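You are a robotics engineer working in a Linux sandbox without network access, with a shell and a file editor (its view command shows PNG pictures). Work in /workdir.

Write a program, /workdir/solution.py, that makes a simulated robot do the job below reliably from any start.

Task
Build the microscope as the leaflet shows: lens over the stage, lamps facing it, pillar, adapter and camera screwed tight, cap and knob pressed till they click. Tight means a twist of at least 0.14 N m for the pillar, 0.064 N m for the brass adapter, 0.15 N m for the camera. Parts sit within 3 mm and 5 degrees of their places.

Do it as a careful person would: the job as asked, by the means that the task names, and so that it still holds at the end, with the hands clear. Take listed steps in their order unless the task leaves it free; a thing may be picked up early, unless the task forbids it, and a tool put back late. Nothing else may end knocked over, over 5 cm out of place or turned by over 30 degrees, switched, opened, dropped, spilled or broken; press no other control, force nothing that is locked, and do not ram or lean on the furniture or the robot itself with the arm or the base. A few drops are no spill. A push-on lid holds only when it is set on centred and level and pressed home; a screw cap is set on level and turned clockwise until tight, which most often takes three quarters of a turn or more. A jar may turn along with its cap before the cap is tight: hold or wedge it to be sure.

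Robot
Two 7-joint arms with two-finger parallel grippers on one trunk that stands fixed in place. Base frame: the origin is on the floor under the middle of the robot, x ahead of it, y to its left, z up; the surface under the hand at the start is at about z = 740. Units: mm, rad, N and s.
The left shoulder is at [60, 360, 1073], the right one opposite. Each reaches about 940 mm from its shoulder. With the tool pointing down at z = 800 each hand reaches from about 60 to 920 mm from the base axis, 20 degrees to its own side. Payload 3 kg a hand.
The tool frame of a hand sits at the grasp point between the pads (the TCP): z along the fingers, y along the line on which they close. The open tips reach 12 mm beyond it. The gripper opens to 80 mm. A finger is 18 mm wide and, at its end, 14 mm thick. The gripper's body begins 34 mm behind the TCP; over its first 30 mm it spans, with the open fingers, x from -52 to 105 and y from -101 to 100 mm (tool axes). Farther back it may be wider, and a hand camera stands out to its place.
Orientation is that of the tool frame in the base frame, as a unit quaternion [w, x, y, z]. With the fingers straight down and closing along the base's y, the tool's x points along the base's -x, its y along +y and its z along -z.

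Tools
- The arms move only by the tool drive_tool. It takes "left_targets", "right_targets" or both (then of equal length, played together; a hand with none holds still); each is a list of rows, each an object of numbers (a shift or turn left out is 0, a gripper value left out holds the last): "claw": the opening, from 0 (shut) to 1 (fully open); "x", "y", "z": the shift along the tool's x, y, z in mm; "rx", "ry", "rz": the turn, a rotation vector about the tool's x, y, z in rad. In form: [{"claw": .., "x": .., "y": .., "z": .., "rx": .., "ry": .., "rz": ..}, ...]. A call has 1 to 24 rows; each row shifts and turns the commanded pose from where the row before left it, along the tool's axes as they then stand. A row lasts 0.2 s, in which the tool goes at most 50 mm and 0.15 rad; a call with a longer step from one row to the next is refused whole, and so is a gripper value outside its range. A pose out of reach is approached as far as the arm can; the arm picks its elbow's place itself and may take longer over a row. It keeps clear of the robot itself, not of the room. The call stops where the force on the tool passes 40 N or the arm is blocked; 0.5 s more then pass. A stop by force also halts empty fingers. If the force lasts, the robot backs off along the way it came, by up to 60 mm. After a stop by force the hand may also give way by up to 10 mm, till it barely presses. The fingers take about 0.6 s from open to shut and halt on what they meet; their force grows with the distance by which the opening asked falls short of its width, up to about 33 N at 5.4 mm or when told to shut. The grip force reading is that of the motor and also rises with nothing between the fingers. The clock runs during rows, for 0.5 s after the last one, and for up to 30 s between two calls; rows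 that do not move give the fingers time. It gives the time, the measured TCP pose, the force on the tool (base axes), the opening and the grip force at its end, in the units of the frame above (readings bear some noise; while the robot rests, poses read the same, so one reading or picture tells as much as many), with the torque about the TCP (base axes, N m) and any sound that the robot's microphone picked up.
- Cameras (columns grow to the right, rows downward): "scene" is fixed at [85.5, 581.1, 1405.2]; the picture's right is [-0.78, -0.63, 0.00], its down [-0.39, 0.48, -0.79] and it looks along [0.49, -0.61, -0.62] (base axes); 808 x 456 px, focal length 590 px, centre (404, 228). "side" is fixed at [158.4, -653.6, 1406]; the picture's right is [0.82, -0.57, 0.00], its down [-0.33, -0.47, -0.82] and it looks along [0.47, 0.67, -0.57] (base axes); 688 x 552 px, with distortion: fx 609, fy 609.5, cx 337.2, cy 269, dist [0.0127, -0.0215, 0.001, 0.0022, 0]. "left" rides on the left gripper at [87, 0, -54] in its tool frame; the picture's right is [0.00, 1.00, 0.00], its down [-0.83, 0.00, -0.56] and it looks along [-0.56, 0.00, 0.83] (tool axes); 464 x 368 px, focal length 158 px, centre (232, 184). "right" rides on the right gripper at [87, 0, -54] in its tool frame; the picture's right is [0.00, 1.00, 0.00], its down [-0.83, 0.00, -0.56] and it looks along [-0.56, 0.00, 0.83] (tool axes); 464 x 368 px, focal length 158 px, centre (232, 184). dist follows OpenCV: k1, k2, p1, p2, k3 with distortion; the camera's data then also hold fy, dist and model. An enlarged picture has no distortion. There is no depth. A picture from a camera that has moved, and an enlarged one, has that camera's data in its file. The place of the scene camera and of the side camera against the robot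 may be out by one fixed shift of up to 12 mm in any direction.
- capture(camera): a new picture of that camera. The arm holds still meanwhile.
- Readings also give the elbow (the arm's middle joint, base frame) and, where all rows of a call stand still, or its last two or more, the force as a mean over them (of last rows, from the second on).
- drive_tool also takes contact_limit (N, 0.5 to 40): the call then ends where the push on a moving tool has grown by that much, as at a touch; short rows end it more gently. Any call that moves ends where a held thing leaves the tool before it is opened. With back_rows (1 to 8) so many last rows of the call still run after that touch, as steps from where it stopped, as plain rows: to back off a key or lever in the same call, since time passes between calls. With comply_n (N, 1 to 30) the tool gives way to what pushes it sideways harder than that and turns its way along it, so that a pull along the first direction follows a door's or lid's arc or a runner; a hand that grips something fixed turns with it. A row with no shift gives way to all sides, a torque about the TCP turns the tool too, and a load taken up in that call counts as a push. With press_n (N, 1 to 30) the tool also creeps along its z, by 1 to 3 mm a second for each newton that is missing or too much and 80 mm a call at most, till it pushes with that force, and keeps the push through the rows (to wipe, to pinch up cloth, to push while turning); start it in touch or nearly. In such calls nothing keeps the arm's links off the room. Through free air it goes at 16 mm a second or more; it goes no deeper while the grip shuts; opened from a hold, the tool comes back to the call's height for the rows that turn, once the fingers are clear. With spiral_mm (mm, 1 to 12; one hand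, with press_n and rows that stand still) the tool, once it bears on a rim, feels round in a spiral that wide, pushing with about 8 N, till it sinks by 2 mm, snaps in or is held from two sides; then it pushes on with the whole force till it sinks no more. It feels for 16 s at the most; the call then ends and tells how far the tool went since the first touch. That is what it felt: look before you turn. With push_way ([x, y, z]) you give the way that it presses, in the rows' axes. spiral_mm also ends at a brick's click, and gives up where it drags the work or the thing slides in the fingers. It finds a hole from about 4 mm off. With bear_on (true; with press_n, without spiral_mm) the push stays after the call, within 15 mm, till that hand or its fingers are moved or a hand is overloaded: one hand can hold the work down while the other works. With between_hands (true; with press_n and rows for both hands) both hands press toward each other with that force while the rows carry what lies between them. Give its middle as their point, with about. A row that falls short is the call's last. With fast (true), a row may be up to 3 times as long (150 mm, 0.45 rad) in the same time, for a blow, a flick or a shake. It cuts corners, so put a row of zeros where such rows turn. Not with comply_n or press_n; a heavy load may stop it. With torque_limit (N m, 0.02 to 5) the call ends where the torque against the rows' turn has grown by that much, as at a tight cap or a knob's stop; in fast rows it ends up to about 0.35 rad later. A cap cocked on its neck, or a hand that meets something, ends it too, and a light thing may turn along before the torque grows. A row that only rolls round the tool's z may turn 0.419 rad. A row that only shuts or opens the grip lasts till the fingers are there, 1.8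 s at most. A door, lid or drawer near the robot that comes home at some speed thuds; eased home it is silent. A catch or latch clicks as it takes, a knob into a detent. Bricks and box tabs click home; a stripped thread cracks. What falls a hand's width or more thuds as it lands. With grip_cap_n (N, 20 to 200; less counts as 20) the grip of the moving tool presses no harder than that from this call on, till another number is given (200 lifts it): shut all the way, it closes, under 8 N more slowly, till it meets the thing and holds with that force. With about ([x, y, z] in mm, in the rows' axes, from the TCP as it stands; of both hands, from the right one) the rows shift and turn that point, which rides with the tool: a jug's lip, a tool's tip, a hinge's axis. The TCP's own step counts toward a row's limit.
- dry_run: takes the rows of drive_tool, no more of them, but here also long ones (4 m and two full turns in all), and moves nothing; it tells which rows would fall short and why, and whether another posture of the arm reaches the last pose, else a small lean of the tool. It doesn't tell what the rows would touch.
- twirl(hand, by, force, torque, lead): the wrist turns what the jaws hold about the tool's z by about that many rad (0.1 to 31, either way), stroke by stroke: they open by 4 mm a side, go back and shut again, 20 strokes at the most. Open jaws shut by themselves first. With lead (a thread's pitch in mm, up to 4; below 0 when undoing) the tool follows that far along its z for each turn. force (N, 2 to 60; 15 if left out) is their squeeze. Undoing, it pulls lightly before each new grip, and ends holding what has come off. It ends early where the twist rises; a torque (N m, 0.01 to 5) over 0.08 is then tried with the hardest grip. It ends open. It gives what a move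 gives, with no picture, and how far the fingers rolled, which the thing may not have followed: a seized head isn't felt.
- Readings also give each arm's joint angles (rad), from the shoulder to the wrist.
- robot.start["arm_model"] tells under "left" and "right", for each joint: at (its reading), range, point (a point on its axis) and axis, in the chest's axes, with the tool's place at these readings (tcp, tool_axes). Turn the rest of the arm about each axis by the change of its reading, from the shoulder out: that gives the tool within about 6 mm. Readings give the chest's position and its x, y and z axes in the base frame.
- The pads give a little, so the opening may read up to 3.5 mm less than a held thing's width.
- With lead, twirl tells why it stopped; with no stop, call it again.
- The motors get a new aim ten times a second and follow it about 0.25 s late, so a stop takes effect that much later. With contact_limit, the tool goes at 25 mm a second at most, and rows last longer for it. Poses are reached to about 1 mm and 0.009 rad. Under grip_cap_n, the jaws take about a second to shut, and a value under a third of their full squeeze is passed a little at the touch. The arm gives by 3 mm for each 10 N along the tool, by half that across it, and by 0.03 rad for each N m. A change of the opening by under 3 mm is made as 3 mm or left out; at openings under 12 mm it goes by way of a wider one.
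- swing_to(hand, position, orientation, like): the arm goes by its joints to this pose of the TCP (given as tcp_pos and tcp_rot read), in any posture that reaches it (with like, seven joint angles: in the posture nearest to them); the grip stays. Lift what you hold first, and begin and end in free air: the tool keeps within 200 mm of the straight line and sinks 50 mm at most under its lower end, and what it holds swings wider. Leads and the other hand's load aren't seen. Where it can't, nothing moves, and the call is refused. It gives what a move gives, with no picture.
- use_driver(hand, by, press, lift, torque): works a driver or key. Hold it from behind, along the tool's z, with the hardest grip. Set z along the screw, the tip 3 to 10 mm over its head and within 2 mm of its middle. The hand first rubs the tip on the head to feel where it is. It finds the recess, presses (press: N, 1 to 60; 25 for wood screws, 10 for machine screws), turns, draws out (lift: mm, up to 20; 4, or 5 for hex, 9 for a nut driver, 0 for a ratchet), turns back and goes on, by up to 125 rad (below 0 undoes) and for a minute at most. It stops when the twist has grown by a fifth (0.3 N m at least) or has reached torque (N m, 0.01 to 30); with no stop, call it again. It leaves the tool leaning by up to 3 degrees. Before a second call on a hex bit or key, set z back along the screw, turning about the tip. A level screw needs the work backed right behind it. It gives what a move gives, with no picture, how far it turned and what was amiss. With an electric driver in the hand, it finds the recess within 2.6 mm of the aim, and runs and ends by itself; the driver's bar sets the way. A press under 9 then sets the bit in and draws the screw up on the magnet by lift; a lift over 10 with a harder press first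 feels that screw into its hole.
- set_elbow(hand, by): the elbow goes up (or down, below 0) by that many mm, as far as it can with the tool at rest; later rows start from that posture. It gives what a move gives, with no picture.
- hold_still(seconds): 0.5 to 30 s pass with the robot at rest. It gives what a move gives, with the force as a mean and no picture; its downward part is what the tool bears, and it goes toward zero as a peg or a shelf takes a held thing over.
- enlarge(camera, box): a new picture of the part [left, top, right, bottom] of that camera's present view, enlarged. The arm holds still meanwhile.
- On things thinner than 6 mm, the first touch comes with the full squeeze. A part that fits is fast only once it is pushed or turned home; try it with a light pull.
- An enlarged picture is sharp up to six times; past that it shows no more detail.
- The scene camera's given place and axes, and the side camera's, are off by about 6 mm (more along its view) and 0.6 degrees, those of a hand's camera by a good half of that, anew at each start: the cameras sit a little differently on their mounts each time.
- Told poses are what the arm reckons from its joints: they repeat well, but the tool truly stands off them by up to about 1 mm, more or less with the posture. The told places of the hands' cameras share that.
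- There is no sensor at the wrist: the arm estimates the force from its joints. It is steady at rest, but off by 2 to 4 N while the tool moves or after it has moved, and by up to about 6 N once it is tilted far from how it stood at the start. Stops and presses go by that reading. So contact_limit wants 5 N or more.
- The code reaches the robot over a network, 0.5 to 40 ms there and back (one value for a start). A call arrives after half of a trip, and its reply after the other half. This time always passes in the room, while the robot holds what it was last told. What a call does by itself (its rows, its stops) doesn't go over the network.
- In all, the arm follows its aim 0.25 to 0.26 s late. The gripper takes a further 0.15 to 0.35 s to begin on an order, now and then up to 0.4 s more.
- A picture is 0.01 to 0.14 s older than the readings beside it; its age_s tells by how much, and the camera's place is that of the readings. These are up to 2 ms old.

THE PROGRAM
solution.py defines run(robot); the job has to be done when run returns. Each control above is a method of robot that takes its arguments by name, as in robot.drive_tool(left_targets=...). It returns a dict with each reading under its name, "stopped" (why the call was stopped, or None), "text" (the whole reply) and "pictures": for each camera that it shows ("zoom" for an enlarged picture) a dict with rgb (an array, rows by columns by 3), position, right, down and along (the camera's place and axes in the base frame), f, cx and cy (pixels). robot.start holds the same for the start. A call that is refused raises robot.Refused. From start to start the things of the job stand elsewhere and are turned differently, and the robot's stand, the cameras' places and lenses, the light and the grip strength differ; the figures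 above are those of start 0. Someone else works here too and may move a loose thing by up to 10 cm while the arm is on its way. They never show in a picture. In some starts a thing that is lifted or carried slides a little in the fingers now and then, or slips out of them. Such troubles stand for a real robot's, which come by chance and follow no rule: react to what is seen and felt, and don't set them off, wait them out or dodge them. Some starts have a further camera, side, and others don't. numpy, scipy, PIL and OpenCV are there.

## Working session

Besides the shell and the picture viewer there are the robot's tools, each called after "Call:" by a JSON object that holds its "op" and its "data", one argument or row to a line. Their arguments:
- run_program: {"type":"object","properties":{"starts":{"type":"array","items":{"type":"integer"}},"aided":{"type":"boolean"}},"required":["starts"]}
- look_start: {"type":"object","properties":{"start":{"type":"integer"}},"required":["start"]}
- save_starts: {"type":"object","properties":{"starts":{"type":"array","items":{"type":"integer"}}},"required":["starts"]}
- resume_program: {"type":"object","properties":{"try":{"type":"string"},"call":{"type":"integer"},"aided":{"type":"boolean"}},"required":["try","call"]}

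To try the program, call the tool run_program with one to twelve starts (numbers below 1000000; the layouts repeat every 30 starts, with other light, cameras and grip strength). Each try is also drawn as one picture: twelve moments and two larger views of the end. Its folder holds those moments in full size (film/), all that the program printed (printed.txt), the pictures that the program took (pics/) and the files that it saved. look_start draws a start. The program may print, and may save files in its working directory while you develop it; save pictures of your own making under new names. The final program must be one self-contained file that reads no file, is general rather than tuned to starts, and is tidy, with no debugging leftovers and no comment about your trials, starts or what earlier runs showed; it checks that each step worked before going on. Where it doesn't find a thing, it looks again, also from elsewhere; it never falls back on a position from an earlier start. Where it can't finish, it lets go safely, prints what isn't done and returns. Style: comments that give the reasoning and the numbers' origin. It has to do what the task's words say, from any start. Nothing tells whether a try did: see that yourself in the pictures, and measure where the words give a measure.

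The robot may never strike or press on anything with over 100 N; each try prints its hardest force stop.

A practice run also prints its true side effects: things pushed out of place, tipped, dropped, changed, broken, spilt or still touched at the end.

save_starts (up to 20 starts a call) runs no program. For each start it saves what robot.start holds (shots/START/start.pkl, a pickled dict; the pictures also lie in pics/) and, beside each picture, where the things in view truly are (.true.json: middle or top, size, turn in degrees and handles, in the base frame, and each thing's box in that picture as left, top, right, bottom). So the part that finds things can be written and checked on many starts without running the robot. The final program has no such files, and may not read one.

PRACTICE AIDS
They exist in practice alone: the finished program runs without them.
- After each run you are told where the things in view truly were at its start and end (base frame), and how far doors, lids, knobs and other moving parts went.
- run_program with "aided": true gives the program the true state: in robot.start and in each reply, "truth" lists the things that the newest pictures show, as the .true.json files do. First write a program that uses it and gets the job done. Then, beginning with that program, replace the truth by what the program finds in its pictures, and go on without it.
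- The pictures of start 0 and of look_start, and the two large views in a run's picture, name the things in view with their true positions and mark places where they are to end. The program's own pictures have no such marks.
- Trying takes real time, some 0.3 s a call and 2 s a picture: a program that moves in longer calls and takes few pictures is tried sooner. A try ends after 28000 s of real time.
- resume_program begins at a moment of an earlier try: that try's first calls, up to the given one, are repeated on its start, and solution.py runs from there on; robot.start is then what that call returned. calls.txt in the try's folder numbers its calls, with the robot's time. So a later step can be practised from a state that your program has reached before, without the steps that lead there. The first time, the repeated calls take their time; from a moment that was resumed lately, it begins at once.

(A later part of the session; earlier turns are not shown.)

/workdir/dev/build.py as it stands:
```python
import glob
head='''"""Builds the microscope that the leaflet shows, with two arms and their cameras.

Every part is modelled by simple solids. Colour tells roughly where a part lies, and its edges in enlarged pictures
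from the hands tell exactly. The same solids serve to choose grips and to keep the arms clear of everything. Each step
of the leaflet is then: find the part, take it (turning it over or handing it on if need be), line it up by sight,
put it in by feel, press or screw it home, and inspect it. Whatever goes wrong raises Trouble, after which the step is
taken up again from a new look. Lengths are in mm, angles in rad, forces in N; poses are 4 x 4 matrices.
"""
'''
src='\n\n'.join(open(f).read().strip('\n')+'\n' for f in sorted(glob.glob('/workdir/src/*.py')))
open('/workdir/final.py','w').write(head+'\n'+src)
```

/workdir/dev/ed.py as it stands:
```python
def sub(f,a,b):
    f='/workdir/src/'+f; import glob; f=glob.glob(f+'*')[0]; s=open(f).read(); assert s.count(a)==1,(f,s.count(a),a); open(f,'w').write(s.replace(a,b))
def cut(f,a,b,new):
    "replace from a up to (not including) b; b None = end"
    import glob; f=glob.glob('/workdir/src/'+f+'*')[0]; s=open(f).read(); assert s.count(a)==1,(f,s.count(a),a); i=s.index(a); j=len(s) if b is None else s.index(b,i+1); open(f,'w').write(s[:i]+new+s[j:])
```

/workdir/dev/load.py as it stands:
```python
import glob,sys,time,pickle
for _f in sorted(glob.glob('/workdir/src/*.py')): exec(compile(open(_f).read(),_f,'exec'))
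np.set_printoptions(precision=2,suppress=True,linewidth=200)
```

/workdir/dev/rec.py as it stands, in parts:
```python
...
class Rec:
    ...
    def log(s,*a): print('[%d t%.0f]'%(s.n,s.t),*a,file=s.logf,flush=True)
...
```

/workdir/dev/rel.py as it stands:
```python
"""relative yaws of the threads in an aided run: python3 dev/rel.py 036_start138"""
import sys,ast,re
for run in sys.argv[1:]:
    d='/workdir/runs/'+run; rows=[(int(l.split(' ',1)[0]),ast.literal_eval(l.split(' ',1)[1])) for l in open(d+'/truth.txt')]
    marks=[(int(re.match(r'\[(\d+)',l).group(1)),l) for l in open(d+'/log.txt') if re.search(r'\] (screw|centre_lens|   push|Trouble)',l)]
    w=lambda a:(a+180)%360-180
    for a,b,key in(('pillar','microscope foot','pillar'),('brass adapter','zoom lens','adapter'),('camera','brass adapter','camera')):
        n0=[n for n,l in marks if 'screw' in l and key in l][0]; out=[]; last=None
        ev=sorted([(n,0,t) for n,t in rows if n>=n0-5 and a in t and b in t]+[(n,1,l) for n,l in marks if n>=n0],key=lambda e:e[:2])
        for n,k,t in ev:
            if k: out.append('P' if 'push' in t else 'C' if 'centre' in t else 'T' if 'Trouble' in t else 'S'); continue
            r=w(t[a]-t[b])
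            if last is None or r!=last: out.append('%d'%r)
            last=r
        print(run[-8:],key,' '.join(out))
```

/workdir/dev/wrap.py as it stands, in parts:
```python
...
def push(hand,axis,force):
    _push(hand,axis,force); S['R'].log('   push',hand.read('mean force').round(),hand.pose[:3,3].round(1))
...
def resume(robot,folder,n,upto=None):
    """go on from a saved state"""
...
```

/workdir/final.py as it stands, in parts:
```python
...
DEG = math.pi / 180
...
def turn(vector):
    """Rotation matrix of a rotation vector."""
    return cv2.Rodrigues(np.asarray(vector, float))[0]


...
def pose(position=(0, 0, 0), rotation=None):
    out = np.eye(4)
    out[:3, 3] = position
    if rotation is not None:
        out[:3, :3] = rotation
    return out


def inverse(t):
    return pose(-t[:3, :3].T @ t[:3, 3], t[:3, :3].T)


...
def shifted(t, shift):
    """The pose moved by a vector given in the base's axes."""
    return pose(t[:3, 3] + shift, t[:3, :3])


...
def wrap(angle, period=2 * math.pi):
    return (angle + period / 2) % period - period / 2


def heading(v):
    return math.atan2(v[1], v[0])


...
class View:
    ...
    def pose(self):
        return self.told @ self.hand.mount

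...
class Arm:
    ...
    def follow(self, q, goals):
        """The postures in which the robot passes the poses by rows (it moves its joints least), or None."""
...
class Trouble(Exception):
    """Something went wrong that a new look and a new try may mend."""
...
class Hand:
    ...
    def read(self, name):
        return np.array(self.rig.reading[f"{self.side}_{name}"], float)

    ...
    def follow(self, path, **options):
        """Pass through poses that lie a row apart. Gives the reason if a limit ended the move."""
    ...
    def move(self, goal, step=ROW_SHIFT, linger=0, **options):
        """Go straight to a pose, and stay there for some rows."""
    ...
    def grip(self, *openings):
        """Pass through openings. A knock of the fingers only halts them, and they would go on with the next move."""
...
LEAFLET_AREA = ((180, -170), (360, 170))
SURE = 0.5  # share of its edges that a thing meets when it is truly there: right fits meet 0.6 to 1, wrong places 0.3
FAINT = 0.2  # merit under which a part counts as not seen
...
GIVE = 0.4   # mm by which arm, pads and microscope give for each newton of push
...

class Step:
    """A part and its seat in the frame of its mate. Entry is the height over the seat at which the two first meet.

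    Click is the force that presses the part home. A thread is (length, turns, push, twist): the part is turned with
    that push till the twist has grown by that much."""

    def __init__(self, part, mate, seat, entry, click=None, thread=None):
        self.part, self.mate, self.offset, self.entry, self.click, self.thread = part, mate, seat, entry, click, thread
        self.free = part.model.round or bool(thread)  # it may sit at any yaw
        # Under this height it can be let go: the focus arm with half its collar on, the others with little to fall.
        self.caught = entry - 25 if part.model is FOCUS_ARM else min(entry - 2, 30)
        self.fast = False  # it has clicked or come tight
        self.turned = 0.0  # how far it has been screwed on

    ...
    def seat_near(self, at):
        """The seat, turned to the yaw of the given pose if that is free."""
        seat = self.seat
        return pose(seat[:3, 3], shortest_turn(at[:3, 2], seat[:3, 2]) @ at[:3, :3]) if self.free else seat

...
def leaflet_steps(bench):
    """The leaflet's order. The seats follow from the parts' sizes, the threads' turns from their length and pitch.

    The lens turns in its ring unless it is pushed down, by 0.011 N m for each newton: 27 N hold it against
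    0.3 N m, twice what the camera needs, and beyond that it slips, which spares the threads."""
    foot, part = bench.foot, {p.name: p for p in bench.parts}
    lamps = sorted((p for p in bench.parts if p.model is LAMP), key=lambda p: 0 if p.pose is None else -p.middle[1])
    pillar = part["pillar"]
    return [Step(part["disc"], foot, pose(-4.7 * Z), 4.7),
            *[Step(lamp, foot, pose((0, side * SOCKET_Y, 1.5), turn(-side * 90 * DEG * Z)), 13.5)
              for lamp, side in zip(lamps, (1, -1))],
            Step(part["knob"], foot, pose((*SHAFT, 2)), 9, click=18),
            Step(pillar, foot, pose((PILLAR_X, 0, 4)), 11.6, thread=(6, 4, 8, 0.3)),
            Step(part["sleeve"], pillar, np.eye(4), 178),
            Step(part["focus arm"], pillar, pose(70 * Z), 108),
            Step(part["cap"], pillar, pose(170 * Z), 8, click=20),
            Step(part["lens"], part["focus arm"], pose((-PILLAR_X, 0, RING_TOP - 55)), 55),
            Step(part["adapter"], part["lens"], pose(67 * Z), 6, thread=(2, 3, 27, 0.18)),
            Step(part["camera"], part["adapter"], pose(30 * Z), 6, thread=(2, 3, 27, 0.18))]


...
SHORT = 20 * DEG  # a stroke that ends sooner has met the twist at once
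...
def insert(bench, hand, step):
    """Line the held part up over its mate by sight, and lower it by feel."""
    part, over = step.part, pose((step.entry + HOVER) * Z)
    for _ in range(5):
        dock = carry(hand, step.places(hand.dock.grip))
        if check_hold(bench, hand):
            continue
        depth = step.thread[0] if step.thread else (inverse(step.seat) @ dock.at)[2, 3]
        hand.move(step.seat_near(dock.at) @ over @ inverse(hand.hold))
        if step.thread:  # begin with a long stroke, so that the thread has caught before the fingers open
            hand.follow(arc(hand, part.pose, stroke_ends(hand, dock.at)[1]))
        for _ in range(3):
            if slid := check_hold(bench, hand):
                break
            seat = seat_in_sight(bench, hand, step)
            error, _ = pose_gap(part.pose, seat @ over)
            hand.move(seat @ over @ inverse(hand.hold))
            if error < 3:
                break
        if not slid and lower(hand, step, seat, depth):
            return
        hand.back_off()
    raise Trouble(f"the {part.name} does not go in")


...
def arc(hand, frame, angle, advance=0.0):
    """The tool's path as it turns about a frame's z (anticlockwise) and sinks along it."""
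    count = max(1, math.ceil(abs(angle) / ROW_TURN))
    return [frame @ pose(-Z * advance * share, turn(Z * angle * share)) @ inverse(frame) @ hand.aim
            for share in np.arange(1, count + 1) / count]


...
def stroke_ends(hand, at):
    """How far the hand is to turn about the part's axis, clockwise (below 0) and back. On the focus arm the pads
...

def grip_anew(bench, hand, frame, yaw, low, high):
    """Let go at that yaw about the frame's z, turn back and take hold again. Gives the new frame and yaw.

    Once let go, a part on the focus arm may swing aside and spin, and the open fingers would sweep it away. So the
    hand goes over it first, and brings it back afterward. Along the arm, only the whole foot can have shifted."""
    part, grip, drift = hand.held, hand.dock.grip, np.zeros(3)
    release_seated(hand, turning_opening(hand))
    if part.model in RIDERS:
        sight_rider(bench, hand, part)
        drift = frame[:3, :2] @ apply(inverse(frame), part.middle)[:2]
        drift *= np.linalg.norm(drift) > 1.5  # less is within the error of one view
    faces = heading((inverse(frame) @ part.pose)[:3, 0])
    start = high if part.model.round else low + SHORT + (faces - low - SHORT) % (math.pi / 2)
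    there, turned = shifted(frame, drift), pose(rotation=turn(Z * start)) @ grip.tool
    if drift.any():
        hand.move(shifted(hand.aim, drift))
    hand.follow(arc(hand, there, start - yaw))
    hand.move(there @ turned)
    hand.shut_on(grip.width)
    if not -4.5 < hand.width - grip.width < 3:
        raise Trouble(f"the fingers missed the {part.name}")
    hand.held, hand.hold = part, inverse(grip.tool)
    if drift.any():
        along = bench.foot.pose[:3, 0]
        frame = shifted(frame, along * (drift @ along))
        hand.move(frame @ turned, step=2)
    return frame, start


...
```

```bash
cd /workdir; for r in 044_start167 044_start173 044_start175 044_start181 036_start138 036_start122; do python3 dev/rel.py $r 2>/dev/null | cut -c1-230; done; python3 dev/turns.py 044 cam; head -c 600 runs/044_start175/truth.txt; grep -n 'truth' dev/rec.py
```

```text
start167 pillar 80 S P P C C P S P 81 P P P P P P P P P P P P P P C P S P P P 80 P P 81 P P 80 P P P P P P 81 P P P P C P 82
start167 adapter 145 S P 49 P -43 P -137 P 132 P 44 P -46 P -135 P 135 P 46 P -44 P -134 P 155 P 151 P P C P 145 S P 144 P P P P P P 145 P P P 144 P P 145 P 144 P P P P C P
start167 camera -62 S P -159 P 112 P 23 P -67 P -157 P 114 P 24 P -67 P -156 P 115 P 25 P -42 P -55 P P P P C P -63
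start173 pillar 72 S P P 80 T C C P S P P 79 P P P P P P P P P P P P P P C P S P P P P P P P P P P P P P P P C P
start173 adapter 53 S P -40 P -111 P 160 P 70 P -20 P -110 P 161 P 71 P -19 P -108 P 162 P 73 P 60 P P P C P 52 S P 53 P P P P P P P P P 52 P 53 P P 62 P P C P 53
start173 camera -149 S P 113 P 24 P -65 P -154 P 116 P 27 P -63 P -151 P 119 P 30 P -60 P -134 P -143 P P C P -153
start175 pillar 65 S P P 73 C C P S P P P P P P P P P P P P P P P P C P 72 S P P P P P P P P P P P P P P P C P
start175 adapter 85 S P -7 P -98 P 172 P 82 P -9 P -100 P 169 P 79 P -15 P -105 P 161 P 95 P 94 P P P C P 87 S P P 86 P 87 P P 86 P 87 P P P P 86 P P P 85 P P C P 86
start175 camera 37 S P -48 P -137 P 134 P 44 P -44 P -134 P 135 P 48 P -41 P -129 P 142 P 63 P 60 P P C P 44
start181 pillar 81 S P P P P 86 C C P S P P P P P P P P P P P P P 87 P P C P S P P P P P P P P P P P P P P C P 86 T C P
start181 adapter 49 S P -41 P -135 P 137 P 49 P -40 P -129 P 145 P 56 P -33 P -122 P 149 P 66 P 58 P P C P 50 49 S P P P P P P P P P P P P P P C P T C P 50
start181 camera -143 S P 122 P 33 P -56 P -144 P 129 P 40 P -50 P -139 P 132 P 43 P -47 P -124 P P C P -148 T C P
start138 pillar 70 S P P 75 C C S 76 77 P P P C 76 S 78 79 P P P C P P P P P P
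start138 adapter 84 S -2 -93 177 110 21 -70 -145 125 35 -45 -134 137 92 P P P C 84 S 86 87 92 87 P P P C 85 88 P 98 P 111 P 126 P 140 P 154 P 168
start138 camera -59 S -147 124 36 -50 -130 143 58 -27 -110 170 80 -2 -53 P P P C -58 P P P P P P
start122 pillar 76 S P P 83 C C S 84 86 87 88 87 86 P P C 87 S 85 82 81 82 84 82 81 P P C 86 T C T C 87 P P P P P P
start122 adapter -21 S -119 121 32 -59 -135 179 107 17 -62 -153 120 31 P P C -26 S -24 -25 -26 -23 -27 -23 -14 -16 -20 P P C -26 T C T C -24 P -23 P -10 P 4 P 18 P 32 P 46
start122 camera 62 S -42 -171 105 7 -88 -180 87 9 -84 -171 138 85 83 P P C 63 T C T C 64 P 63 P P 64 P P 63 P
155 cam | 1168 9* 2*
161 
167 cam | 1080 17F 73 1F 35F 7* 18*
173 cam | 1173 7* 3*
175 cam | 448 23* 66 36* 594 15* 2*
181 cam | 1076 18F 36F 12* 2*
4 {'zoom lens': 47.0, 'pillar': -90.0, 'pillar cap': 164.0, 'brass adapter': 83.0, 'camera': 56.0}
8 {'zoom lens': 47.0, 'pillar': -90.0, 'pillar cap': 164.0, 'brass adapter': 83.0, 'camera': 56.0}
11 {'zoom lens': 47.0, 'pillar': -90.0, 'pillar cap': 164.0, 'brass adapter': 83.0, 'camera': 56.0, 'microscope foot': -90.0}
14 {'zoom lens': 47.0, 'pillar': -90.0, 'pillar cap': 164.0, 'brass adapter': 83.0, 'camera': 56.0, 'microscope foot': -90.0}
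15 {'zoom lens': 47.0, 'pillar': -90.0, 'pillar cap': 164.0, 'brass adapter': 83.0, 'camera': 56.0, 'microscope foot': -90.0}
19 {'zoom lens': 47.0, '19:            if rep.get('truth') and name in('enlarge','capture'):
20:                t=rep['truth']; t=t['things'] if isinstance(t,dict) else t
21:                with open('truth.txt','a') as h: print(s.n,{x['name']:x.get('yaw') for x in t if any(w in x['name'] for w in('lens','adapter','camera','pillar','foot','base'))},file=h)
```

```bash
cd /workdir; grep '=====' runs/048_start266/log.txt runs/048_start256/log.txt | grep 'adapter\|camera'; sed -n 90,130p dev/wrap.py; cat dev/rec.py; head -3 runs/048_start256/calls.txt
```

```text
runs/048_start266/log.txt:[1109 t1495] ===== adapter cpu156
runs/048_start266/log.txt:[1377 t1848] ===== camera cpu163
runs/048_start266/log.txt:[1666 t2231] ===== camera cpu172
runs/048_start256/log.txt:[752 t1058] ===== adapter cpu101
runs/048_start256/log.txt:[1036 t1449] ===== camera cpu111
runs/048_start256/log.txt:[1332 t1842] ===== camera cpu118
runs/048_start256/log.txt:[1409 t1944] ===== camera cpu129
    R=S['R']=Rec(p); G['print']=R.log
    try:
        B=Bench(Rig(R)); restore(B,st); steps=leaflet_steps(B)
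        for s,i in zip(steps,st['order']): s.part=B.parts[i]; s.fast=s.part in B.fixed
        for s,(f,t) in zip(steps,st.get('fast',[])): s.fast,s.turned=f,t
        for s in [s for s in steps[:upto] if s.part not in B.fixed]+[s for s in steps if s.part.model in (LAMP,CAMERA) and not upto]:
            if not persist(B,steps,functools.partial(build_in,B,s)): break
        persist(B,steps,lambda _:[h.park() for h in B.rig.hands])
    except Exception: R.log(traceback.format_exc())
    R.log('end')

def undo_test(robot):
    """aided: after the build, turn the camera anticlockwise under growing pushes and see which joint gives"""
    run0(robot); B=S['bench']; R=S['R']; step=S['steps'][-1]
    def yaws(tag):
        r=R.capture(camera='scene'); t=r['truth']; t=t['things'] if isinstance(t,dict) else t
        R.log('TRUE',tag,{x['name']:x['yaw'] for x in t if any(k in x['name'] for k in('lens','adapter','camera'))})
    try:
        yaws('end')
        hand=regrip(B,step); part=step.part
        frame=pose(part.pose[:3,3],step.seat_near(part.pose)[:3,:3]); axis=frame[:3,2]; held=inverse(frame)@hand.pose
        low,high=stroke_ends(hand,frame); R.log('ends',low,high)
        hand.follow(arc(hand,frame,low)); yaw=low; yaws('wound')
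        for force in (8,12,16,20,24,28):
            with contextlib.suppress(Bump):
                push(hand,axis,force+1.5)
                hand.follow(arc(hand,pose((hand.aim@inverse(held))[:3,3],frame[:3,:3]),14*DEG),)
            yaw+=14*DEG; yaws('push %d F %.0f'%(force,hand.read('wrist_force')[2]))
            with contextlib.suppress(Bump): hand.move(frame@pose(rotation=turn(Z*yaw))@held,linger=1)
        let_go(hand)
    except Exception: R.log(traceback.format_exc())
run0=run
"""recording proxy and replay (development only)"""
import pickle,cv2,numpy as np,time
class Rec:
    def __init__(s,robot,quiet=False):
        s.r=robot; s.start=robot.start; s.Refused=robot.Refused; s.f=open('calls.pkl','wb'); s.n=0; s.put('start',{},robot.start); s.logf=open('log.txt','w'); s.t=0; s.cpu=time.process_time()
    def put(s,name,args,rep):
        r=dict(rep)
        if 'pictures' in r:
            keep=r['pictures'] if name in('enlarge','capture','start') else {}
            r['pictures']={k:{**v,'rgb':cv2.imencode('.png',v['rgb'])[1]} for k,v in keep.items()}
        pickle.dump((name,args,r),s.f); s.f.flush()
    def log(s,*a): print('[%d t%.0f]'%(s.n,s.t),*a,file=s.logf,flush=True)
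    def __getattr__(s,name):
        def f(**k):
            try: rep=getattr(s.r,name)(**k)
            except s.Refused as x:
                s.put(name,k,{'refused':str(x)}); s.log('REFUSED',name,str(x)[:200]); raise
            s.n+=1; s.t=rep.get('time',s.t); s.put(name,k,rep)
            if rep.get('truth') and name in('enlarge','capture'):
                t=rep['truth']; t=t['things'] if isinstance(t,dict) else t
                with open('truth.txt','a') as h: print(s.n,{x['name']:x.get('yaw') for x in t if any(w in x['name'] for w in('lens','adapter','camera','pillar','foot','base'))},file=h)
            return rep
        return f
def calls(d):
    out=[]
    with open(d+'/calls.pkl','rb') as f:
        while True:
            try: c=pickle.load(f)
            except EOFError: break
            out.append(c)
    return out
def pics(r):
    for p in r.get('pictures',{}).values():
        if p['rgb'].ndim<3: p['rgb']=cv2.imdecode(p['rgb'],1)
    return r
class Fake:
    class Refused(Exception): pass
    def __init__(s,start): s.start=pics(start)
1 1.7 s swing_to
2 2.8 s swing_to
3 4.0 s swing_to
```

```bash
cd /workdir; cat > solution.py <<'E'
exec(open('/workdir/dev/wrap.py').read())
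def screw(bench, hand, step):
    R=S['R']
    part, (length, turns, force, twist) = step.part, step.thread
    frame = pose(part.pose[:3, 3], step.seat_near(part.pose)[:3, :3])
    axis, whole = frame[:3, 2], turns * 2 * math.pi
    low, high = stroke_ends(hand, frame)
    held, yaw = inverse(frame) @ hand.pose, 0.0
    def rel(tag):
        r=R.capture(camera='scene'); t=r['truth']; t=t['things'] if isinstance(t,dict) else t
        y={x['name']:x['yaw'] for x in t}
        r=R.capture(camera=hand.side); t=r['truth']; t=t['things'] if isinstance(t,dict) else t
        y.update({x['name']:x['yaw'] for x in t})
        w=lambda a:(a+180)%360-180
        R.log('TRUE',tag,'ada-lens',w(y.get('brass adapter',np.nan)-y.get('zoom lens',np.nan)),'cam-ada',w(y.get('camera',np.nan)-y.get('brass adapter',np.nan)),'lens',y.get('zoom lens'),'F',hand.read('wrist_force').round(),'T',hand.read('wrist_torque').round(2))
    rel('start')
    forces=[3,6,9,12,15,18,21,24,27,27,30,30]
    while forces:
        firm = step.turned > whole + 0.5
        if yaw - low < SHORT:
            frame, yaw = grip_anew(bench, hand, frame, yaw, low, high)
            held = hand.dock.grip.tool
        with contextlib.suppress(Bump):
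            if firm:
                f=forces.pop(0); push(hand, axis, f+1.5)
            else:
                f=0; hand.move(shifted(hand.aim, -axis * GIVE * (5 if step.turned<whole-2 else 1)))
            stroke = min(yaw - low, SHORT if firm else math.pi)
            pivot = pose((hand.aim @ inverse(held))[:3, 3], frame[:3, :3])
            stop = hand.follow(arc(hand, pivot, -stroke, length * stroke / whole), torque_limit=0.6)
            if step.turned>whole-2: rel('push %d turned %.0f %s'%(f,np.degrees(step.turned+stroke),stop[:40]))
        now = inverse(frame) @ hand.pose @ inverse(held)
        done = wrap(yaw - heading(now[:3, 0]) - 2) + 2
        if step.turned < whole:
            frame = shifted(frame, -axis * length * done / whole)
        yaw, step.turned = yaw - done, step.turned + max(done, 0.05)
        with contextlib.suppress(Bump):
            hand.move(frame @ pose(min(now[2, 3], 0) * Z, turn(Z * yaw)) @ held, linger=1)
        if firm: rel('   eased')
    step.fast = True
def run(robot): resume(robot,'048_start256',752)
E
```

```text
(no output)
```

Call:
{"op": "resume_program", "data": {
  "try": "048_start256",
  "call": 752,
  "aided": true
}}

```text
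start 256: the program ran to its end; ended at 1148 s after 60 calls; force stops 0; side effects: none; picture: runs/049_start256/film.png
truly, at the start (base frame, mm): stage disc middle [493.0, 175.0, 761.0], turned -90.0 degrees; lamp middle [461.0, 38.0, 757.0], turned 74.0 degrees; lamp middle [436.0, -191.0, 770.0], turned 54.0 degrees; height sleeve middle [777.0, 265.0, 775.0], turned -40.0 degrees; focus arm middle [580.0, 250.0, 765.0], turned -90.0 degrees; zoom lens middle [688.0, -116.0, 784.0], turned 85.0 degrees; dimmer knob middle [469.0, 362.0, 751.0], turned -1.0 degrees; pillar middle [693.0, 165.0, 837.0], turned -90.0 degrees; pillar cap middle [670.0, -198.0, 755.0], turned 158.0 degrees; brass adapter middle [781.0, -227.0, 757.0], turned -97.0 degrees; camera middle [550.0, -91.0, 771.0], turned -47.0 degrees; microscope foot middle [608.0, 35.0, 764.0], turned -90.0 degrees; microscope work board middle [593.0, 35.0, 751.0], turned -90.0 degrees; white charging lead middle [717.0, -360.0, 742.0]; small flat plug middle [816.0, -334.0, 744.0], turned -90.0 degrees; wide plug middle [817.0, -386.0, 744.0], turned -90.0 degrees
truly, at the end (base frame, mm): stage disc middle [580.0, 36.0, 765.0], turned -140.0 degrees; lamp middle [580.0, 88.0, 796.0], turned -90.0 degrees; lamp middle [580.0, -17.0, 796.0], turned 90.0 degrees; height sleeve middle [669.0, 36.0, 803.0], turned -70.0 degrees; focus arm middle [621.0, 37.0, 854.0], turned -92.0 degrees; zoom lens middle [581.0, 38.0, 833.0], turned 85.0 degrees; dimmer knob middle [531.0, 89.0, 775.0], turned -165.0 degrees; pillar middle [670.0, 36.0, 857.0], turned -1.0 degrees; pillar cap middle [669.0, 36.0, 945.0], turned 128.0 degrees; brass adapter middle [579.0, 38.0, 884.0],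 turned -147.0 degrees; camera middle [550.0, -91.0, 771.0], turned -46.0 degrees; microscope foot middle [608.0, 36.0, 764.0], turned -90.0 degrees; microscope work board middle [593.0, 35.0, 751.0], turned -90.0 degrees; microscope leaflet middle [940.0, 66.0, 873.0], turned -89.0 degrees
```

```bash
cd /workdir; cut -c1-200 runs/049_start256/log.txt | tail -30
```

```text
[25 t1095]    ~ check_hold adapter [-0.1 -0.5 -0.4] [-0.2 -0.3 -0. ] 0.88
[26 t1096] take adapter [510.  -64.2 894.8] t40 l tilt0 z24 lean40 yaw-162 o14 c2.4
[31 t1104]    ~ glance adapter [-1.   0.4  1. ] [ 0.5 -0.1 -0.1] 0.80
[39 t1122] insert l adapter [508.8 -63.4 895.1] t40
[43 t1130]    ~ check_hold adapter [-0.9  0.5  0.5] [-0.2 -0.2  0.3] 0.86
[47 t1134]    ~ check_hold adapter [-0.5  1.3  0.9] [-0.  -0.2  0.1] 0.90
[48 t1134]    ~ refit lens [ 0.1 -0.1  0.3] [-0.  0. -0.] 0.81
[50 t1137]    ! l [579.   39.6 888.5] F [1. 1. 2.] w32.6 stopped in row 6 (left hand): the force on the tool changed by as much 
[50 t1137] lower l adapter [577.8  40.6 884.3] t2 2.00 -> 1.00
[55 t1142]    push [-2.  2. 13.] [579.1  39.2 888.2]
[60 t1148] Traceback (most recent call last):
  File "<string>", line 96, in resume
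  File "/workdir/src/o_run.py", line 161, in persist
    work(attempt)
    ~~~~^^^^^^^^^
  File "<string>", line 61, in build_in
  File "/workdir/src/o_run.py", line 134, in build_in
    hand = fit_part(bench, step)
  File "/workdir/src/o_run.py", line 110, in fit_part
    screw(bench, hand, step)
    ~~~~~^^^^^^^^^^^^^^^^^^^
  File "solution.py", line 16, in screw
    rel('start')
    ~~~^^^^^^^^^
  File "solution.py", line 11, in rel
    y={x['name']:x['yaw'] for x in t}
                 ~^^^^^^^
KeyError: 'yaw'

[60 t1148] end
```

```bash
cd /workdir; sed -i "s/x\['name'\]:x\['yaw'\]/x['name']:x.get('yaw')/g" solution.py
```

```text
(no output)
```

Call:
{"op": "resume_program", "data": {
  "try": "048_start256",
  "call": 752,
  "aided": true
}}

```text
start 256: the program ran to its end; ended at 2254 s after 992 calls; force stops 3, the hardest at 40 N; side effects: none; picture: runs/050_start256/film.png
truly, at the start (base frame, mm): stage disc middle [493.0, 175.0, 761.0], turned -90.0 degrees; lamp middle [461.0, 38.0, 757.0], turned 74.0 degrees; lamp middle [436.0, -191.0, 770.0], turned 54.0 degrees; height sleeve middle [777.0, 265.0, 775.0], turned -40.0 degrees; focus arm middle [580.0, 250.0, 765.0], turned -90.0 degrees; zoom lens middle [688.0, -116.0, 784.0], turned 85.0 degrees; dimmer knob middle [469.0, 362.0, 751.0], turned -1.0 degrees; pillar middle [693.0, 165.0, 837.0], turned -90.0 degrees; pillar cap middle [670.0, -198.0, 755.0], turned 158.0 degrees; brass adapter middle [781.0, -227.0, 757.0], turned -97.0 degrees; camera middle [550.0, -91.0, 771.0], turned -47.0 degrees; microscope foot middle [608.0, 35.0, 764.0], turned -90.0 degrees; microscope work board middle [593.0, 35.0, 751.0], turned -90.0 degrees; white charging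 lead middle [717.0, -360.0, 742.0]; small flat plug middle [816.0, -334.0, 744.0], turned -90.0 degrees; wide plug middle [817.0, -386.0, 744.0], turned -90.0 degrees
truly, at the end (base frame, mm): stage disc middle [583.0, 36.0, 765.0], turned -140.0 degrees; lamp middle [582.0, 88.0, 796.0], turned -90.0 degrees; lamp middle [583.0, -17.0, 796.0], turned 90.0 degrees; height sleeve middle [673.0, 36.0, 803.0], turned -70.0 degrees; focus arm middle [624.0, 36.0, 854.0], turned -90.0 degrees; zoom lens middle [583.0, 35.0, 833.0], turned -174.0 degrees; dimmer knob middle [534.0, 89.0, 775.0], turned -165.0 degrees; pillar middle [672.0, 35.0, 857.0], turned -1.0 degrees; pillar cap middle [672.0, 35.0, 945.0], turned 128.0 degrees; brass adapter middle [582.0, 35.0, 881.0], turned -51.0 degrees; camera middle [580.0, 36.0, 917.0], turned 170.0 degrees
```

```bash
cd /workdir; grep 'TRUE\|=====\|Trouble\|Error' runs/050_start256/log.txt | cut -c1-160 | sed 's/\[[0-9]* t[0-9]*\] TRUE//' | tail -70
```

```text
[0 t0] ===== adapter cpu0
 start ada-lens 123.0 cam-ada 103.0 lens 88.0 F [ 0. -1.  2.] T [-0.01 -0.1  -0.04]
 push 0 turned 1079  ada-lens 146.0 cam-ada 107.0 lens 61.0 F [ 1. -0.  1.] T [-0.13 -0.08  0.02]
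 push 0 turned 1169  ada-lens 143.0 cam-ada -163.0 lens -26.0 F [-1. -1.  2.] T [ 0.   -0.06 -0.05]
 push 3 turned 1189  ada-lens 138.0 cam-ada -145.0 lens -39.0 F [-2. -0.  4.] T [-0.14 -0.05  0.08]
    eased ada-lens 138.0 cam-ada -145.0 lens -39.0 F [-1. -1. -1.] T [-0.18 -0.03  0.05]
 push 6 turned 1209  ada-lens 126.0 cam-ada -125.0 lens -47.0 F [-3.  2.  6.] T [-0.09 -0.03  0.  ]
    eased ada-lens 126.0 cam-ada -125.0 lens -47.0 F [-1.  0. -1.] T [-0.18 -0.07 -0.05]
 push 9 turned 1229  ada-lens 123.0 cam-ada -105.0 lens -64.0 F [-5.  1. 10.] T [-0.12 -0.07  0.09]
    eased ada-lens 123.0 cam-ada -105.0 lens -64.0 F [-0. -1. -0.] T [-0.15 -0.07  0.  ]
 push 12 turned 1249  ada-lens 123.0 cam-ada -86.0 lens -83.0 F [-2.  1. 13.] T [-0.22 -0.04  0.14]
    eased ada-lens 123.0 cam-ada -86.0 lens -83.0 F [-0.  0.  1.] T [-0.18 -0.08  0.  ]
 push 15 turned 1269  ada-lens 123.0 cam-ada -66.0 lens -103.0 F [-3.  2. 16.] T [-0.1  -0.24  0.15]
    eased ada-lens 124.0 cam-ada -66.0 lens -104.0 F [1. 0. 2.] T [-0.22 -0.3   0.03]
 push 18 turned 1289  ada-lens 123.0 cam-ada -47.0 lens -123.0 F [-2.  1. 20.] T [-0.1  -0.1   0.07]
    eased ada-lens 123.0 cam-ada -47.0 lens -123.0 F [2. 1. 2.] T [-0.21 -0.26 -0.04]
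 push 21 turned 1309  ada-lens 124.0 cam-ada -28.0 lens -143.0 F [-2.  3. 20.] T [-0.09  0.16  0.08]
    eased ada-lens 123.0 cam-ada -27.0 lens -143.0 F [ 4.  0. -1.] T [-0.09 -0.03 -0.07]
 push 24 turned 1328  ada-lens 123.0 cam-ada -15.0 lens -155.0 F [-0.  0. 20.] T [-0.03  0.02  0.  ]
    eased ada-lens 123.0 cam-ada -15.0 lens -155.0 F [3. 1. 0.] T [-0.14 -0.16 -0.08]
 push 27 turned 1348  ada-lens 123.0 cam-ada 4.0 lens -174.0 F [-3. -0. 26.] T [-0.1  -0.04  0.32]
    eased ada-lens 123.0 cam-ada 4.0 lens -174.0 F [3. 0. 0.] T [-0.14 -0.25  0.01]
    eased ada-lens 123.0 cam-ada 15.0 lens 175.0 F [2. 0. 3.] T [-0.22 -0.38 -0.03]
    eased ada-lens 124.0 cam-ada 22.0 lens 167.0 F [ 2. -0.  3.] T [-0.26 -0.41 -0.06]
 push 30 turned 1384  ada-lens 124.0 cam-ada 41.0 lens 148.0 F [ 3. -1. 30.] T [-0.59  0.15  0.14]
    eased ada-lens 124.0 cam-ada 41.0 lens 148.0 F [ 4. -1.  2.] T [-0.29 -0.07 -0.01]
[423 t1563] ===== camera cpu14
[446 t1598] Trouble: the camera slipped out of the right hand.
[446 t1598] ===== camera cpu20
 start ada-lens 123.0 cam-ada -136.0 lens 149.0 F [-2. -1.  4.] T [0.2  0.19 0.02]
 push 0 turned 1082  ada-lens 124.0 cam-ada -116.0 lens 126.0 F [-2.  1.  4.] T [-0.02 -0.13 -0.01]
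 push 0 turned 1172  ada-lens 123.0 cam-ada -118.0 lens 40.0 F [-0. -1.  2.] T [ 0.34  0.1  -0.02]
 push 3 turned 1193  ada-lens 124.0 cam-ada -119.0 lens 20.0 F [-2. -2.  3.] T [ 0.36 -0.15 -0.07]
    eased ada-lens 124.0 cam-ada -119.0 lens 20.0 F [-3. -2.  0.] T [ 0.34 -0.15 -0.09]
 push 6 turned 1213  ada-lens 123.0 cam-ada -119.0 lens 1.0 F [-3. -2.  6.] T [ 0.26  0.01 -0.04]
    eased ada-lens 123.0 cam-ada -119.0 lens 1.0 F [-1. -1.  0.] T [ 0.32 -0.04 -0.07]
 push 9 turned 1233  ada-lens 124.0 cam-ada -125.0 lens -14.0 F [-3. -0. 10.] T [-0.05 -0.02 -0.04]
    eased ada-lens 124.0 cam-ada -125.0 lens -14.0 F [-2.  1. -0.] T [ 0.   -0.09 -0.09]
 push 12 turned 1252  ada-lens 123.0 cam-ada -126.0 lens -32.0 F [-5. -2. 12.] T [0.12 0.12 0.04]
    eased ada-lens 123.0 cam-ada -126.0 lens -32.0 F [-1. -0. -1.] T [ 0.26  0.01 -0.04]
 push 15 turned 1272  ada-lens 123.0 cam-ada -127.0 lens -50.0 F [-3. -2. 15.] T [0.2  0.02 0.21]
    eased ada-lens 123.0 cam-ada -127.0 lens -50.0 F [-0. -1. -0.] T [ 0.43 -0.08  0.05]
 push 18 turned 1292  ada-lens 124.0 cam-ada -131.0 lens -67.0 F [-3. -2. 15.] T [ 0.39 -0.16  0.12]
    eased ada-lens 123.0 cam-ada -130.0 lens -67.0 F [-1.  0. -1.] T [ 0.19 -0.25  0.  ]
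 push 21 turned 1312  ada-lens 124.0 cam-ada -135.0 lens -83.0 F [-2. -1. 22.] T [0.19 0.05 0.26]
    eased ada-lens 123.0 cam-ada -134.0 lens -83.0 F [-2. -1.  2.] T [ 0.31 -0.23  0.05]
 push 24 turned 1332  ada-lens 123.0 cam-ada -135.0 lens -101.0 F [-1.  1. 21.] T [ 0.14 -0.07  0.16]
    eased ada-lens 124.0 cam-ada -136.0 lens -102.0 F [-0.  1.  1.] T [ 0.3  -0.26  0.06]
 push 27 turned 1352  ada-lens 124.0 cam-ada -139.0 lens -118.0 F [ 0.  1. 27.] T [-0.03 -0.02  0.33]
    eased ada-lens 123.0 cam-ada -138.0 lens -118.0 F [ 2.  1. -1.] T [ 0.38 -0.26 -0.01]
 push 27 turned 1371  ada-lens 123.0 cam-ada -138.0 lens -137.0 F [-2.  1. 26.] T [0.05 0.12 0.13]
    eased ada-lens 124.0 cam-ada -139.0 lens -138.0 F [ 1. -1. -1.] T [ 0.38 -0.16  0.03]
 push 30 turned 1391  ada-lens 124.0 cam-ada -139.0 lens -157.0 F [ 1.  2. 31.] T [-0.17  0.27  0.37]
    eased ada-lens 124.0 cam-ada -139.0 lens -157.0 F [2. 2. 0.] T [ 0.   -0.05  0.1 ]
 push 30 turned 1410  ada-lens 123.0 cam-ada -138.0 lens -176.0 F [-1. -1. 30.] T [ 0.15 -0.23  0.11]
    eased ada-lens 123.0 cam-ada -139.0 lens -176.0 F [-2. -2.  1.] T [ 0.43 -0.42 -0.05]
[889 t2115] Trouble: the lens is not over the stage.
[889 t2115] ===== camera cpu41
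[950 t2203] ===== lamp cpu54
[959 t2212] ===== lamp cpu55
[970 t2226] ===== camera cpu57
```

```bash
cd /workdir; grep '===== pillar' runs/048_start2{56,70,60}/log.txt; cat > solution.py <<'E'
exec(open('/workdir/dev/wrap.py').read())
def screw(bench, hand, step):
    R=S['R']
    part, (length, turns, force, twist) = step.part, step.thread
    frame = pose(part.pose[:3, 3], step.seat_near(part.pose)[:3, :3])
    axis, whole = frame[:3, 2], turns * 2 * math.pi
    low, high = stroke_ends(hand, frame)
    held, yaw, signs = inverse(frame) @ hand.pose, 0.0, 0
    def rel(tag):
        y={}
        for cam in ('scene',hand.side):
            r=R.capture(camera=cam); t=r['truth']; t=t['things'] if isinstance(t,dict) else t
            y.update({x['name']:x.get('yaw') for x in t})
        w=lambda a:(a+180)%360-180
        R.log('TRUE',tag,'rel',w(y.get('pillar',np.nan)-y.get('microscope foot',np.nan)),'foot',y.get('microscope foot'),'hand %.0f'%np.degrees(heading(hand.pose[:3,1])),'F',hand.read('wrist_force').round(),'T',hand.read('wrist_torque').round(2),'grip',hand.read('grasp_force'))
    rel('start')
    extra=[8,8,15,15,25,25]
    while extra:
        if yaw - low < SHORT:
            frame, yaw = grip_anew(bench, hand, frame, yaw, low, high)
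            held = hand.dock.grip.tool
        signs = max(signs, 3 * (step.turned > whole + 0.5))
        firm, stop, more = signs >= 3, None, signs>=5
        with contextlib.suppress(Bump):
            f=0
            if firm:
                f=extra.pop(0) if more else force; push(hand, axis, f)
            else:
                hand.move(shifted(hand.aim, -axis * GIVE * 5))
            stroke = min(yaw - low, SHORT if more else 2 * SHORT if firm else math.pi)
            pivot = pose((hand.aim @ inverse(held))[:3, 3], frame[:3, :3])
            stop = hand.follow(arc(hand, pivot, -stroke, length * stroke / whole), torque_limit=1.0 if more else twist if firm else 0.3)
            if step.turned>whole-3.5: rel('signs %d push %d turned %.0f %s'%(signs,f,np.degrees(step.turned),stop[:10]))
        now = inverse(frame) @ hand.pose @ inverse(held)
        done = wrap(yaw - heading(now[:3, 0]) - 2) + 2
        if stop is not None and not more:
            signs = signs + (firm or done < SHORT) if stop else max(signs - 1, 0)
        if step.turned < whole:
            frame = shifted(frame, -axis * length * done / whole)
        yaw, step.turned = yaw - done, step.turned + max(done, 0.05)
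        with contextlib.suppress(Bump):
            hand.move(frame @ pose(min(now[2, 3], 0) * Z, turn(Z * yaw)) @ held, linger=1)
        if firm: rel('   eased')
    step.fast = True
import glob
def run(robot): resume(robot,'048_start256',int(open('/workdir/dev/n.txt').read()),5)
E
grep '===== pillar' runs/048_start256/log.txt | head -1 | sed 's/\[\([0-9]*\).*/\1/' > dev/n.txt; cat dev/n.txt
```

```text
runs/048_start256/log.txt:[350 t465] ===== pillar cpu78
runs/048_start270/log.txt:[357 t485] ===== pillar cpu81
runs/048_start270/log.txt:[374 t510] ===== pillar cpu83
runs/048_start260/log.txt:[376 t502] ===== pillar cpu76
350
```

Call:
{"op": "resume_program", "data": {
  "try": "048_start256",
  "call": 350,
  "aided": true
}}

```text
start 256: the program ran to its end; ended at 826 s after 291 calls; force stops 0; side effects: none; picture: runs/051_start256/film.png
truly, at the start (base frame, mm): stage disc middle [493.0, 175.0, 761.0], turned -90.0 degrees; lamp middle [461.0, 38.0, 757.0], turned 74.0 degrees; lamp middle [436.0, -191.0, 770.0], turned 54.0 degrees; height sleeve middle [777.0, 265.0, 775.0], turned -40.0 degrees; focus arm middle [580.0, 250.0, 765.0], turned -90.0 degrees; zoom lens middle [688.0, -116.0, 784.0], turned 85.0 degrees; dimmer knob middle [469.0, 362.0, 751.0], turned -1.0 degrees; pillar middle [693.0, 165.0, 837.0], turned -90.0 degrees; pillar cap middle [670.0, -198.0, 755.0], turned 158.0 degrees; brass adapter middle [781.0, -227.0, 757.0], turned -97.0 degrees; camera middle [550.0, -91.0, 771.0], turned -47.0 degrees; microscope foot middle [608.0, 35.0, 764.0], turned -90.0 degrees; microscope work board middle [593.0, 35.0, 751.0], turned -90.0 degrees; white charging lead middle [717.0, -360.0, 742.0]; small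 flat plug middle [816.0, -334.0, 744.0], turned -90.0 degrees; wide plug middle [817.0, -386.0, 744.0], turned -90.0 degrees
truly, at the end (base frame, mm): stage disc middle [581.0, 35.0, 765.0], turned -140.0 degrees; lamp middle [581.0, 87.0, 796.0], turned -90.0 degrees; lamp middle [581.0, -17.0, 796.0], turned 90.0 degrees; height sleeve middle [777.0, 265.0, 775.0], turned -40.0 degrees; focus arm middle [580.0, 250.0, 765.0], turned -90.0 degrees; zoom lens middle [688.0, -116.0, 784.0], turned 85.0 degrees; dimmer knob middle [532.0, 89.0, 775.0], turned -165.0 degrees; pillar middle [671.0, 35.0, 857.0], turned -8.0 degrees; pillar cap middle [670.0, -198.0, 755.0], turned 158.0 degrees; brass adapter middle [781.0, -227.0, 757.0], turned -97.0 degrees; camera middle [550.0, -91.0, 771.0], turned -47.0 degrees
```

```bash
cd /workdir; grep 'TRUE\|=====\|Trouble\|Error' runs/051_start256/log.txt | cut -c1-160 | sed 's/\[[0-9]* t[0-9]*\] TRUE//' | tail -40
```

```text
[0 t0] ===== pillar cpu0
 start rel 82.0 foot -90.0 hand 170 F [ 2. -1. -3.] T [-0.12  0.12  0.  ] grip 42.5
 signs 0 push 0 turned 1261  rel 173.0 foot -90.0 hand 80 F [-2. -0.  3.] T [-0.16 -0.04  0.07] grip 41.6
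 signs 0 push 0 turned 1350  rel 83.0 foot -90.0 hand 80 F [ 2. -0.  3.] T [-0.08  0.12  0.1 ] grip 41.7
 signs 0 push 0 turned 1440 stopped in rel 87.0 foot -90.0 hand 164 F [ 1. -0. -2.] T [ 0.04  0.2  -0.03] grip 39.7
 signs 1 push 0 turned 1446 stopped in rel 84.0 foot -90.0 hand 158 F [-4.  1.  3.] T [-0.08  0.09 -0.05] grip 40.5
 signs 2 push 0 turned 1452 stopped in rel 90.0 foot -90.0 hand 155 F [-5.  0.  1.] T [-0.21 -0.07 -0.06] grip 41.0
 signs 3 push 8 turned 1455 stopped in rel 83.0 foot -90.0 hand 138 F [-2. -0.  2.] T [ 0.03 -0.05 -0.2 ] grip 40.1
    eased rel 83.0 foot -90.0 hand 138 F [-7.  2. 10.] T [ 0.09  0.02 -0.19] grip 40.2
 signs 4 push 8 turned 1472 stopped in rel 86.0 foot -90.0 hand 137 F [-1.  0. -0.] T [-0.04  0.01 -0.07] grip 41.9
    eased rel 86.0 foot -90.0 hand 137 F [-5.  1.  7.] T [ 0.03  0.13 -0.05] grip 41.7
 signs 5 push 8 turned 1475  rel 82.0 foot -90.0 hand 117 F [-4.  3. 12.] T [0.02 0.1  0.21] grip 40.6
    eased rel 83.0 foot -90.0 hand 117 F [-3.  2.  6.] T [0.01 0.06 0.01] grip 40.6
 signs 5 push 8 turned 1495  rel 82.0 foot -90.0 hand 98 F [2. 2. 8.] T [-0.13 -0.03  0.41] grip 40.9
    eased rel 82.0 foot -90.0 hand 98 F [3. 2. 3.] T [-0.12 -0.08  0.16] grip 40.7
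 signs 5 push 15 turned 1514  rel 82.0 foot -90.0 hand 151 F [ 4.  2. 13.] T [0.   0.45 0.4 ] grip 42.2
    eased rel 82.0 foot -90.0 hand 151 F [2. 4. 1.] T [-0.25  0.16 -0.04] grip 42.0
 signs 5 push 15 turned 1533  rel 82.0 foot -90.0 hand 132 F [-2.  3. 12.] T [-0.11  0.23  0.56] grip 41.8
    eased rel 82.0 foot -90.0 hand 132 F [ 3.  2. -0.] T [-0.2   0.03  0.09] grip 41.2
 signs 5 push 25 turned 1552  rel 82.0 foot -90.0 hand 113 F [ 5.  1. 20.] T [-0.11  0.38  0.55] grip 40.7
    eased rel 82.0 foot -90.0 hand 113 F [ 7.  1. -0.] T [-0.19 -0.01  0.08] grip 40.8
 signs 5 push 25 turned 1571  rel 82.0 foot -90.0 hand 94 F [ 5. -0. 21.] T [0.24 0.32 0.24] grip 40.2
    eased rel 82.0 foot -90.0 hand 94 F [5. 0. 1.] T [-0.03  0.01 -0.04] grip 40.1
```

```bash
cd /workdir; cat dev/ed.py
python3 - <<'E'
exec(open('/workdir/dev/ed.py').read())
cut('n_','def screw(bench, hand, step):','def grip_anew(','''def screw(bench, hand, step):
    """Turn the part on in light strokes till the thread's turns are done, and then tight in short, firm ones.

    The torque is only estimated from the joints, so a stroke may stop without cause or miss the twist, and the signs
    are counted. Three early stops show the thread's end as well as the number of turns does, and two more, from firm
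    strokes, that it has seated. After a stop the robot turns back a little, which eases the thread again; so the
    last strokes have no limit but the slip of the pads, or of the lens in its ring."""
    part, thread = step.part, step.thread
    frame = pose(part.pose[:3, 3], step.seat_near(part.pose)[:3, :3])
    axis, whole = frame[:3, 2], thread.turns * 2 * math.pi
    low, high = stroke_ends(hand, frame)
    if high - low < 2 * SHORT:
        raise Trouble(f"there is no room to turn the {part.name}")
    held, yaw, most = inverse(frame) @ hand.pose, 0.0, max(step.turned, whole) + whole
    signs, owed, force = 0, thread.finish, thread.push
    while owed > 0:
        if step.turned > most:
            raise Trouble(f"the {part.name} does not come tight")
        if yaw - low < SHORT:
            frame, yaw = grip_anew(bench, hand, frame, yaw, low, high)
            held = hand.dock.grip.tool
        signs = max(signs, 3 * (step.turned > whole + 0.5))
        firm, last = signs >= 3, signs >= 5
        stroke = min(yaw - low, owed + 3 * DEG if last else 2 * SHORT if firm else math.pi)
        try:
            if firm:
                push(hand, axis, force)
            else:
                hand.move(shifted(hand.aim, -axis * GIVE * 5))
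            pivot = pose((hand.aim @ inverse(held))[:3, 3], frame[:3, :3])  # the arm's bend doesn't turn along
            stop = hand.follow(arc(hand, pivot, -stroke, thread.length * stroke / whole),
                               **{} if last else {"torque_limit": thread.twist if firm else 0.3})
        except Bump:  # the push and the jolt of a stroke have added up to the robot's limit, and it has backed off
            stop, owed, force = None, thread.finish, max(force - 1, 0.85 * thread.push)
        now = inverse(frame) @ hand.pose @ inverse(held)
        done = wrap(yaw - heading(now[:3, 0]) - 2) + 2
        if stop is not None and last:
            owed -= done
        elif stop is not None:
            signs = signs + (firm or done < SHORT) if stop else max(signs - 1, 0)
        if step.turned < whole:
            frame = shifted(frame, -axis * thread.length * done / whole)
        yaw, step.turned = yaw - done, step.turned + max(done, 0.05)
        with contextlib.suppress(Bump):  # unloaded and back on the axis, but no higher than the pads have slid down
            hand.move(frame @ pose(min(now[2, 3], 0) * Z, turn(Z * yaw)) @ held, linger=1)
    step.fast = True


''')
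sub('n_','step.thread[0] if step.thread','step.thread.length if step.thread')
sub('l_','''class Step:
    """A part and its seat in the frame of its mate. Entry is the height over the seat at which the two first meet.

    Click is the force that presses the part home. A thread is (length, turns, push, twist): the part is turned with
    that push till the twist has grown by that much."""
''','''# A part on a thread is turned with that push till the twist has grown by that much, and then on by the finish.
Thread = collections.namedtuple("Thread", "length turns push twist finish")


class Step:
    """A part and its seat in the frame of its mate. Entry is the height over the seat at which the two first meet;
    click is the force that presses the part home."""
''')
sub('l_','''    0.3 N m, twice what the camera needs, and beyond that it slips, which spares the threads."""''',
'''    0.3 N m, twice what the camera needs, and beyond that it slips, which spares the threads. So do the pads on the
    pillar, at about 0.4 N m. The finish makes up for the 10 degrees that the robot turns back after a stop and, on
    the optics, where that push is only just enough, also for the 25 degrees over which a thread comes tight."""''')
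sub('l_','thread=(6, 4, 8, 0.3)','thread=Thread(6, 4, 12, 0.3, 18 * DEG)')
sub('l_','''    pillar = part["pillar"]
''','''    pillar, fine = part["pillar"], Thread(2, 3, 27, 0.18, 40 * DEG)
''')
sub('l_','''pose(67 * Z), 6, thread=(2, 3, 27, 0.18))''','''pose(67 * Z), 6, thread=fine)''')
sub('l_','''pose(30 * Z), 6, thread=(2, 3, 27, 0.18))''','''pose(30 * Z), 6, thread=fine)''')
sub('h_','''# share of its edges that a thing meets when it is truly there: right fits meet 0.6 to 1, wrong places 0.3''','''# share of its edges that a thing has to meet: glare and shade hide up to a third, chance meets as many''')
E
grep -n 'import' dev/build.py dev/load.py src/a_*; grep -n -B4 -A3 '^Thread' src/l_*
```

```text
def sub(f,a,b):
    f='/workdir/src/'+f; import glob; f=glob.glob(f+'*')[0]; s=open(f).read(); assert s.count(a)==1,(f,s.count(a),a); open(f,'w').write(s.replace(a,b))
def cut(f,a,b,new):
    "replace from a up to (not including) b; b None = end"
    import glob; f=glob.glob('/workdir/src/'+f+'*')[0]; s=open(f).read(); assert s.count(a)==1,(f,s.count(a),a); i=s.index(a); j=len(s) if b is None else s.index(b,i+1); open(f,'w').write(s[:i]+new+s[j:])
dev/build.py:1:import glob
dev/load.py:1:import glob,sys,time,pickle
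src/a_geom.py:1:import contextlib
src/a_geom.py:2:import functools
src/a_geom.py:3:import heapq
src/a_geom.py:4:import itertools
src/a_geom.py:5:import math
src/a_geom.py:6:import re
src/a_geom.py:8:import cv2
src/a_geom.py:9:import numpy as np
src/a_geom.py:10:from scipy.spatial.transform import Rotation
7-SLIDES = {SLEEVE: (0, 10, 20, 30), LAMP: (0, 3, 6), FOCUS_ARM: (0, 49, 52, 55)}
8-
9-
10-# A part on a thread is turned with that push till the twist has grown by that much, and then on by the finish.
11:Thread = collections.namedtuple("Thread", "length turns push twist finish")
12-
13-
14-class Step:
```

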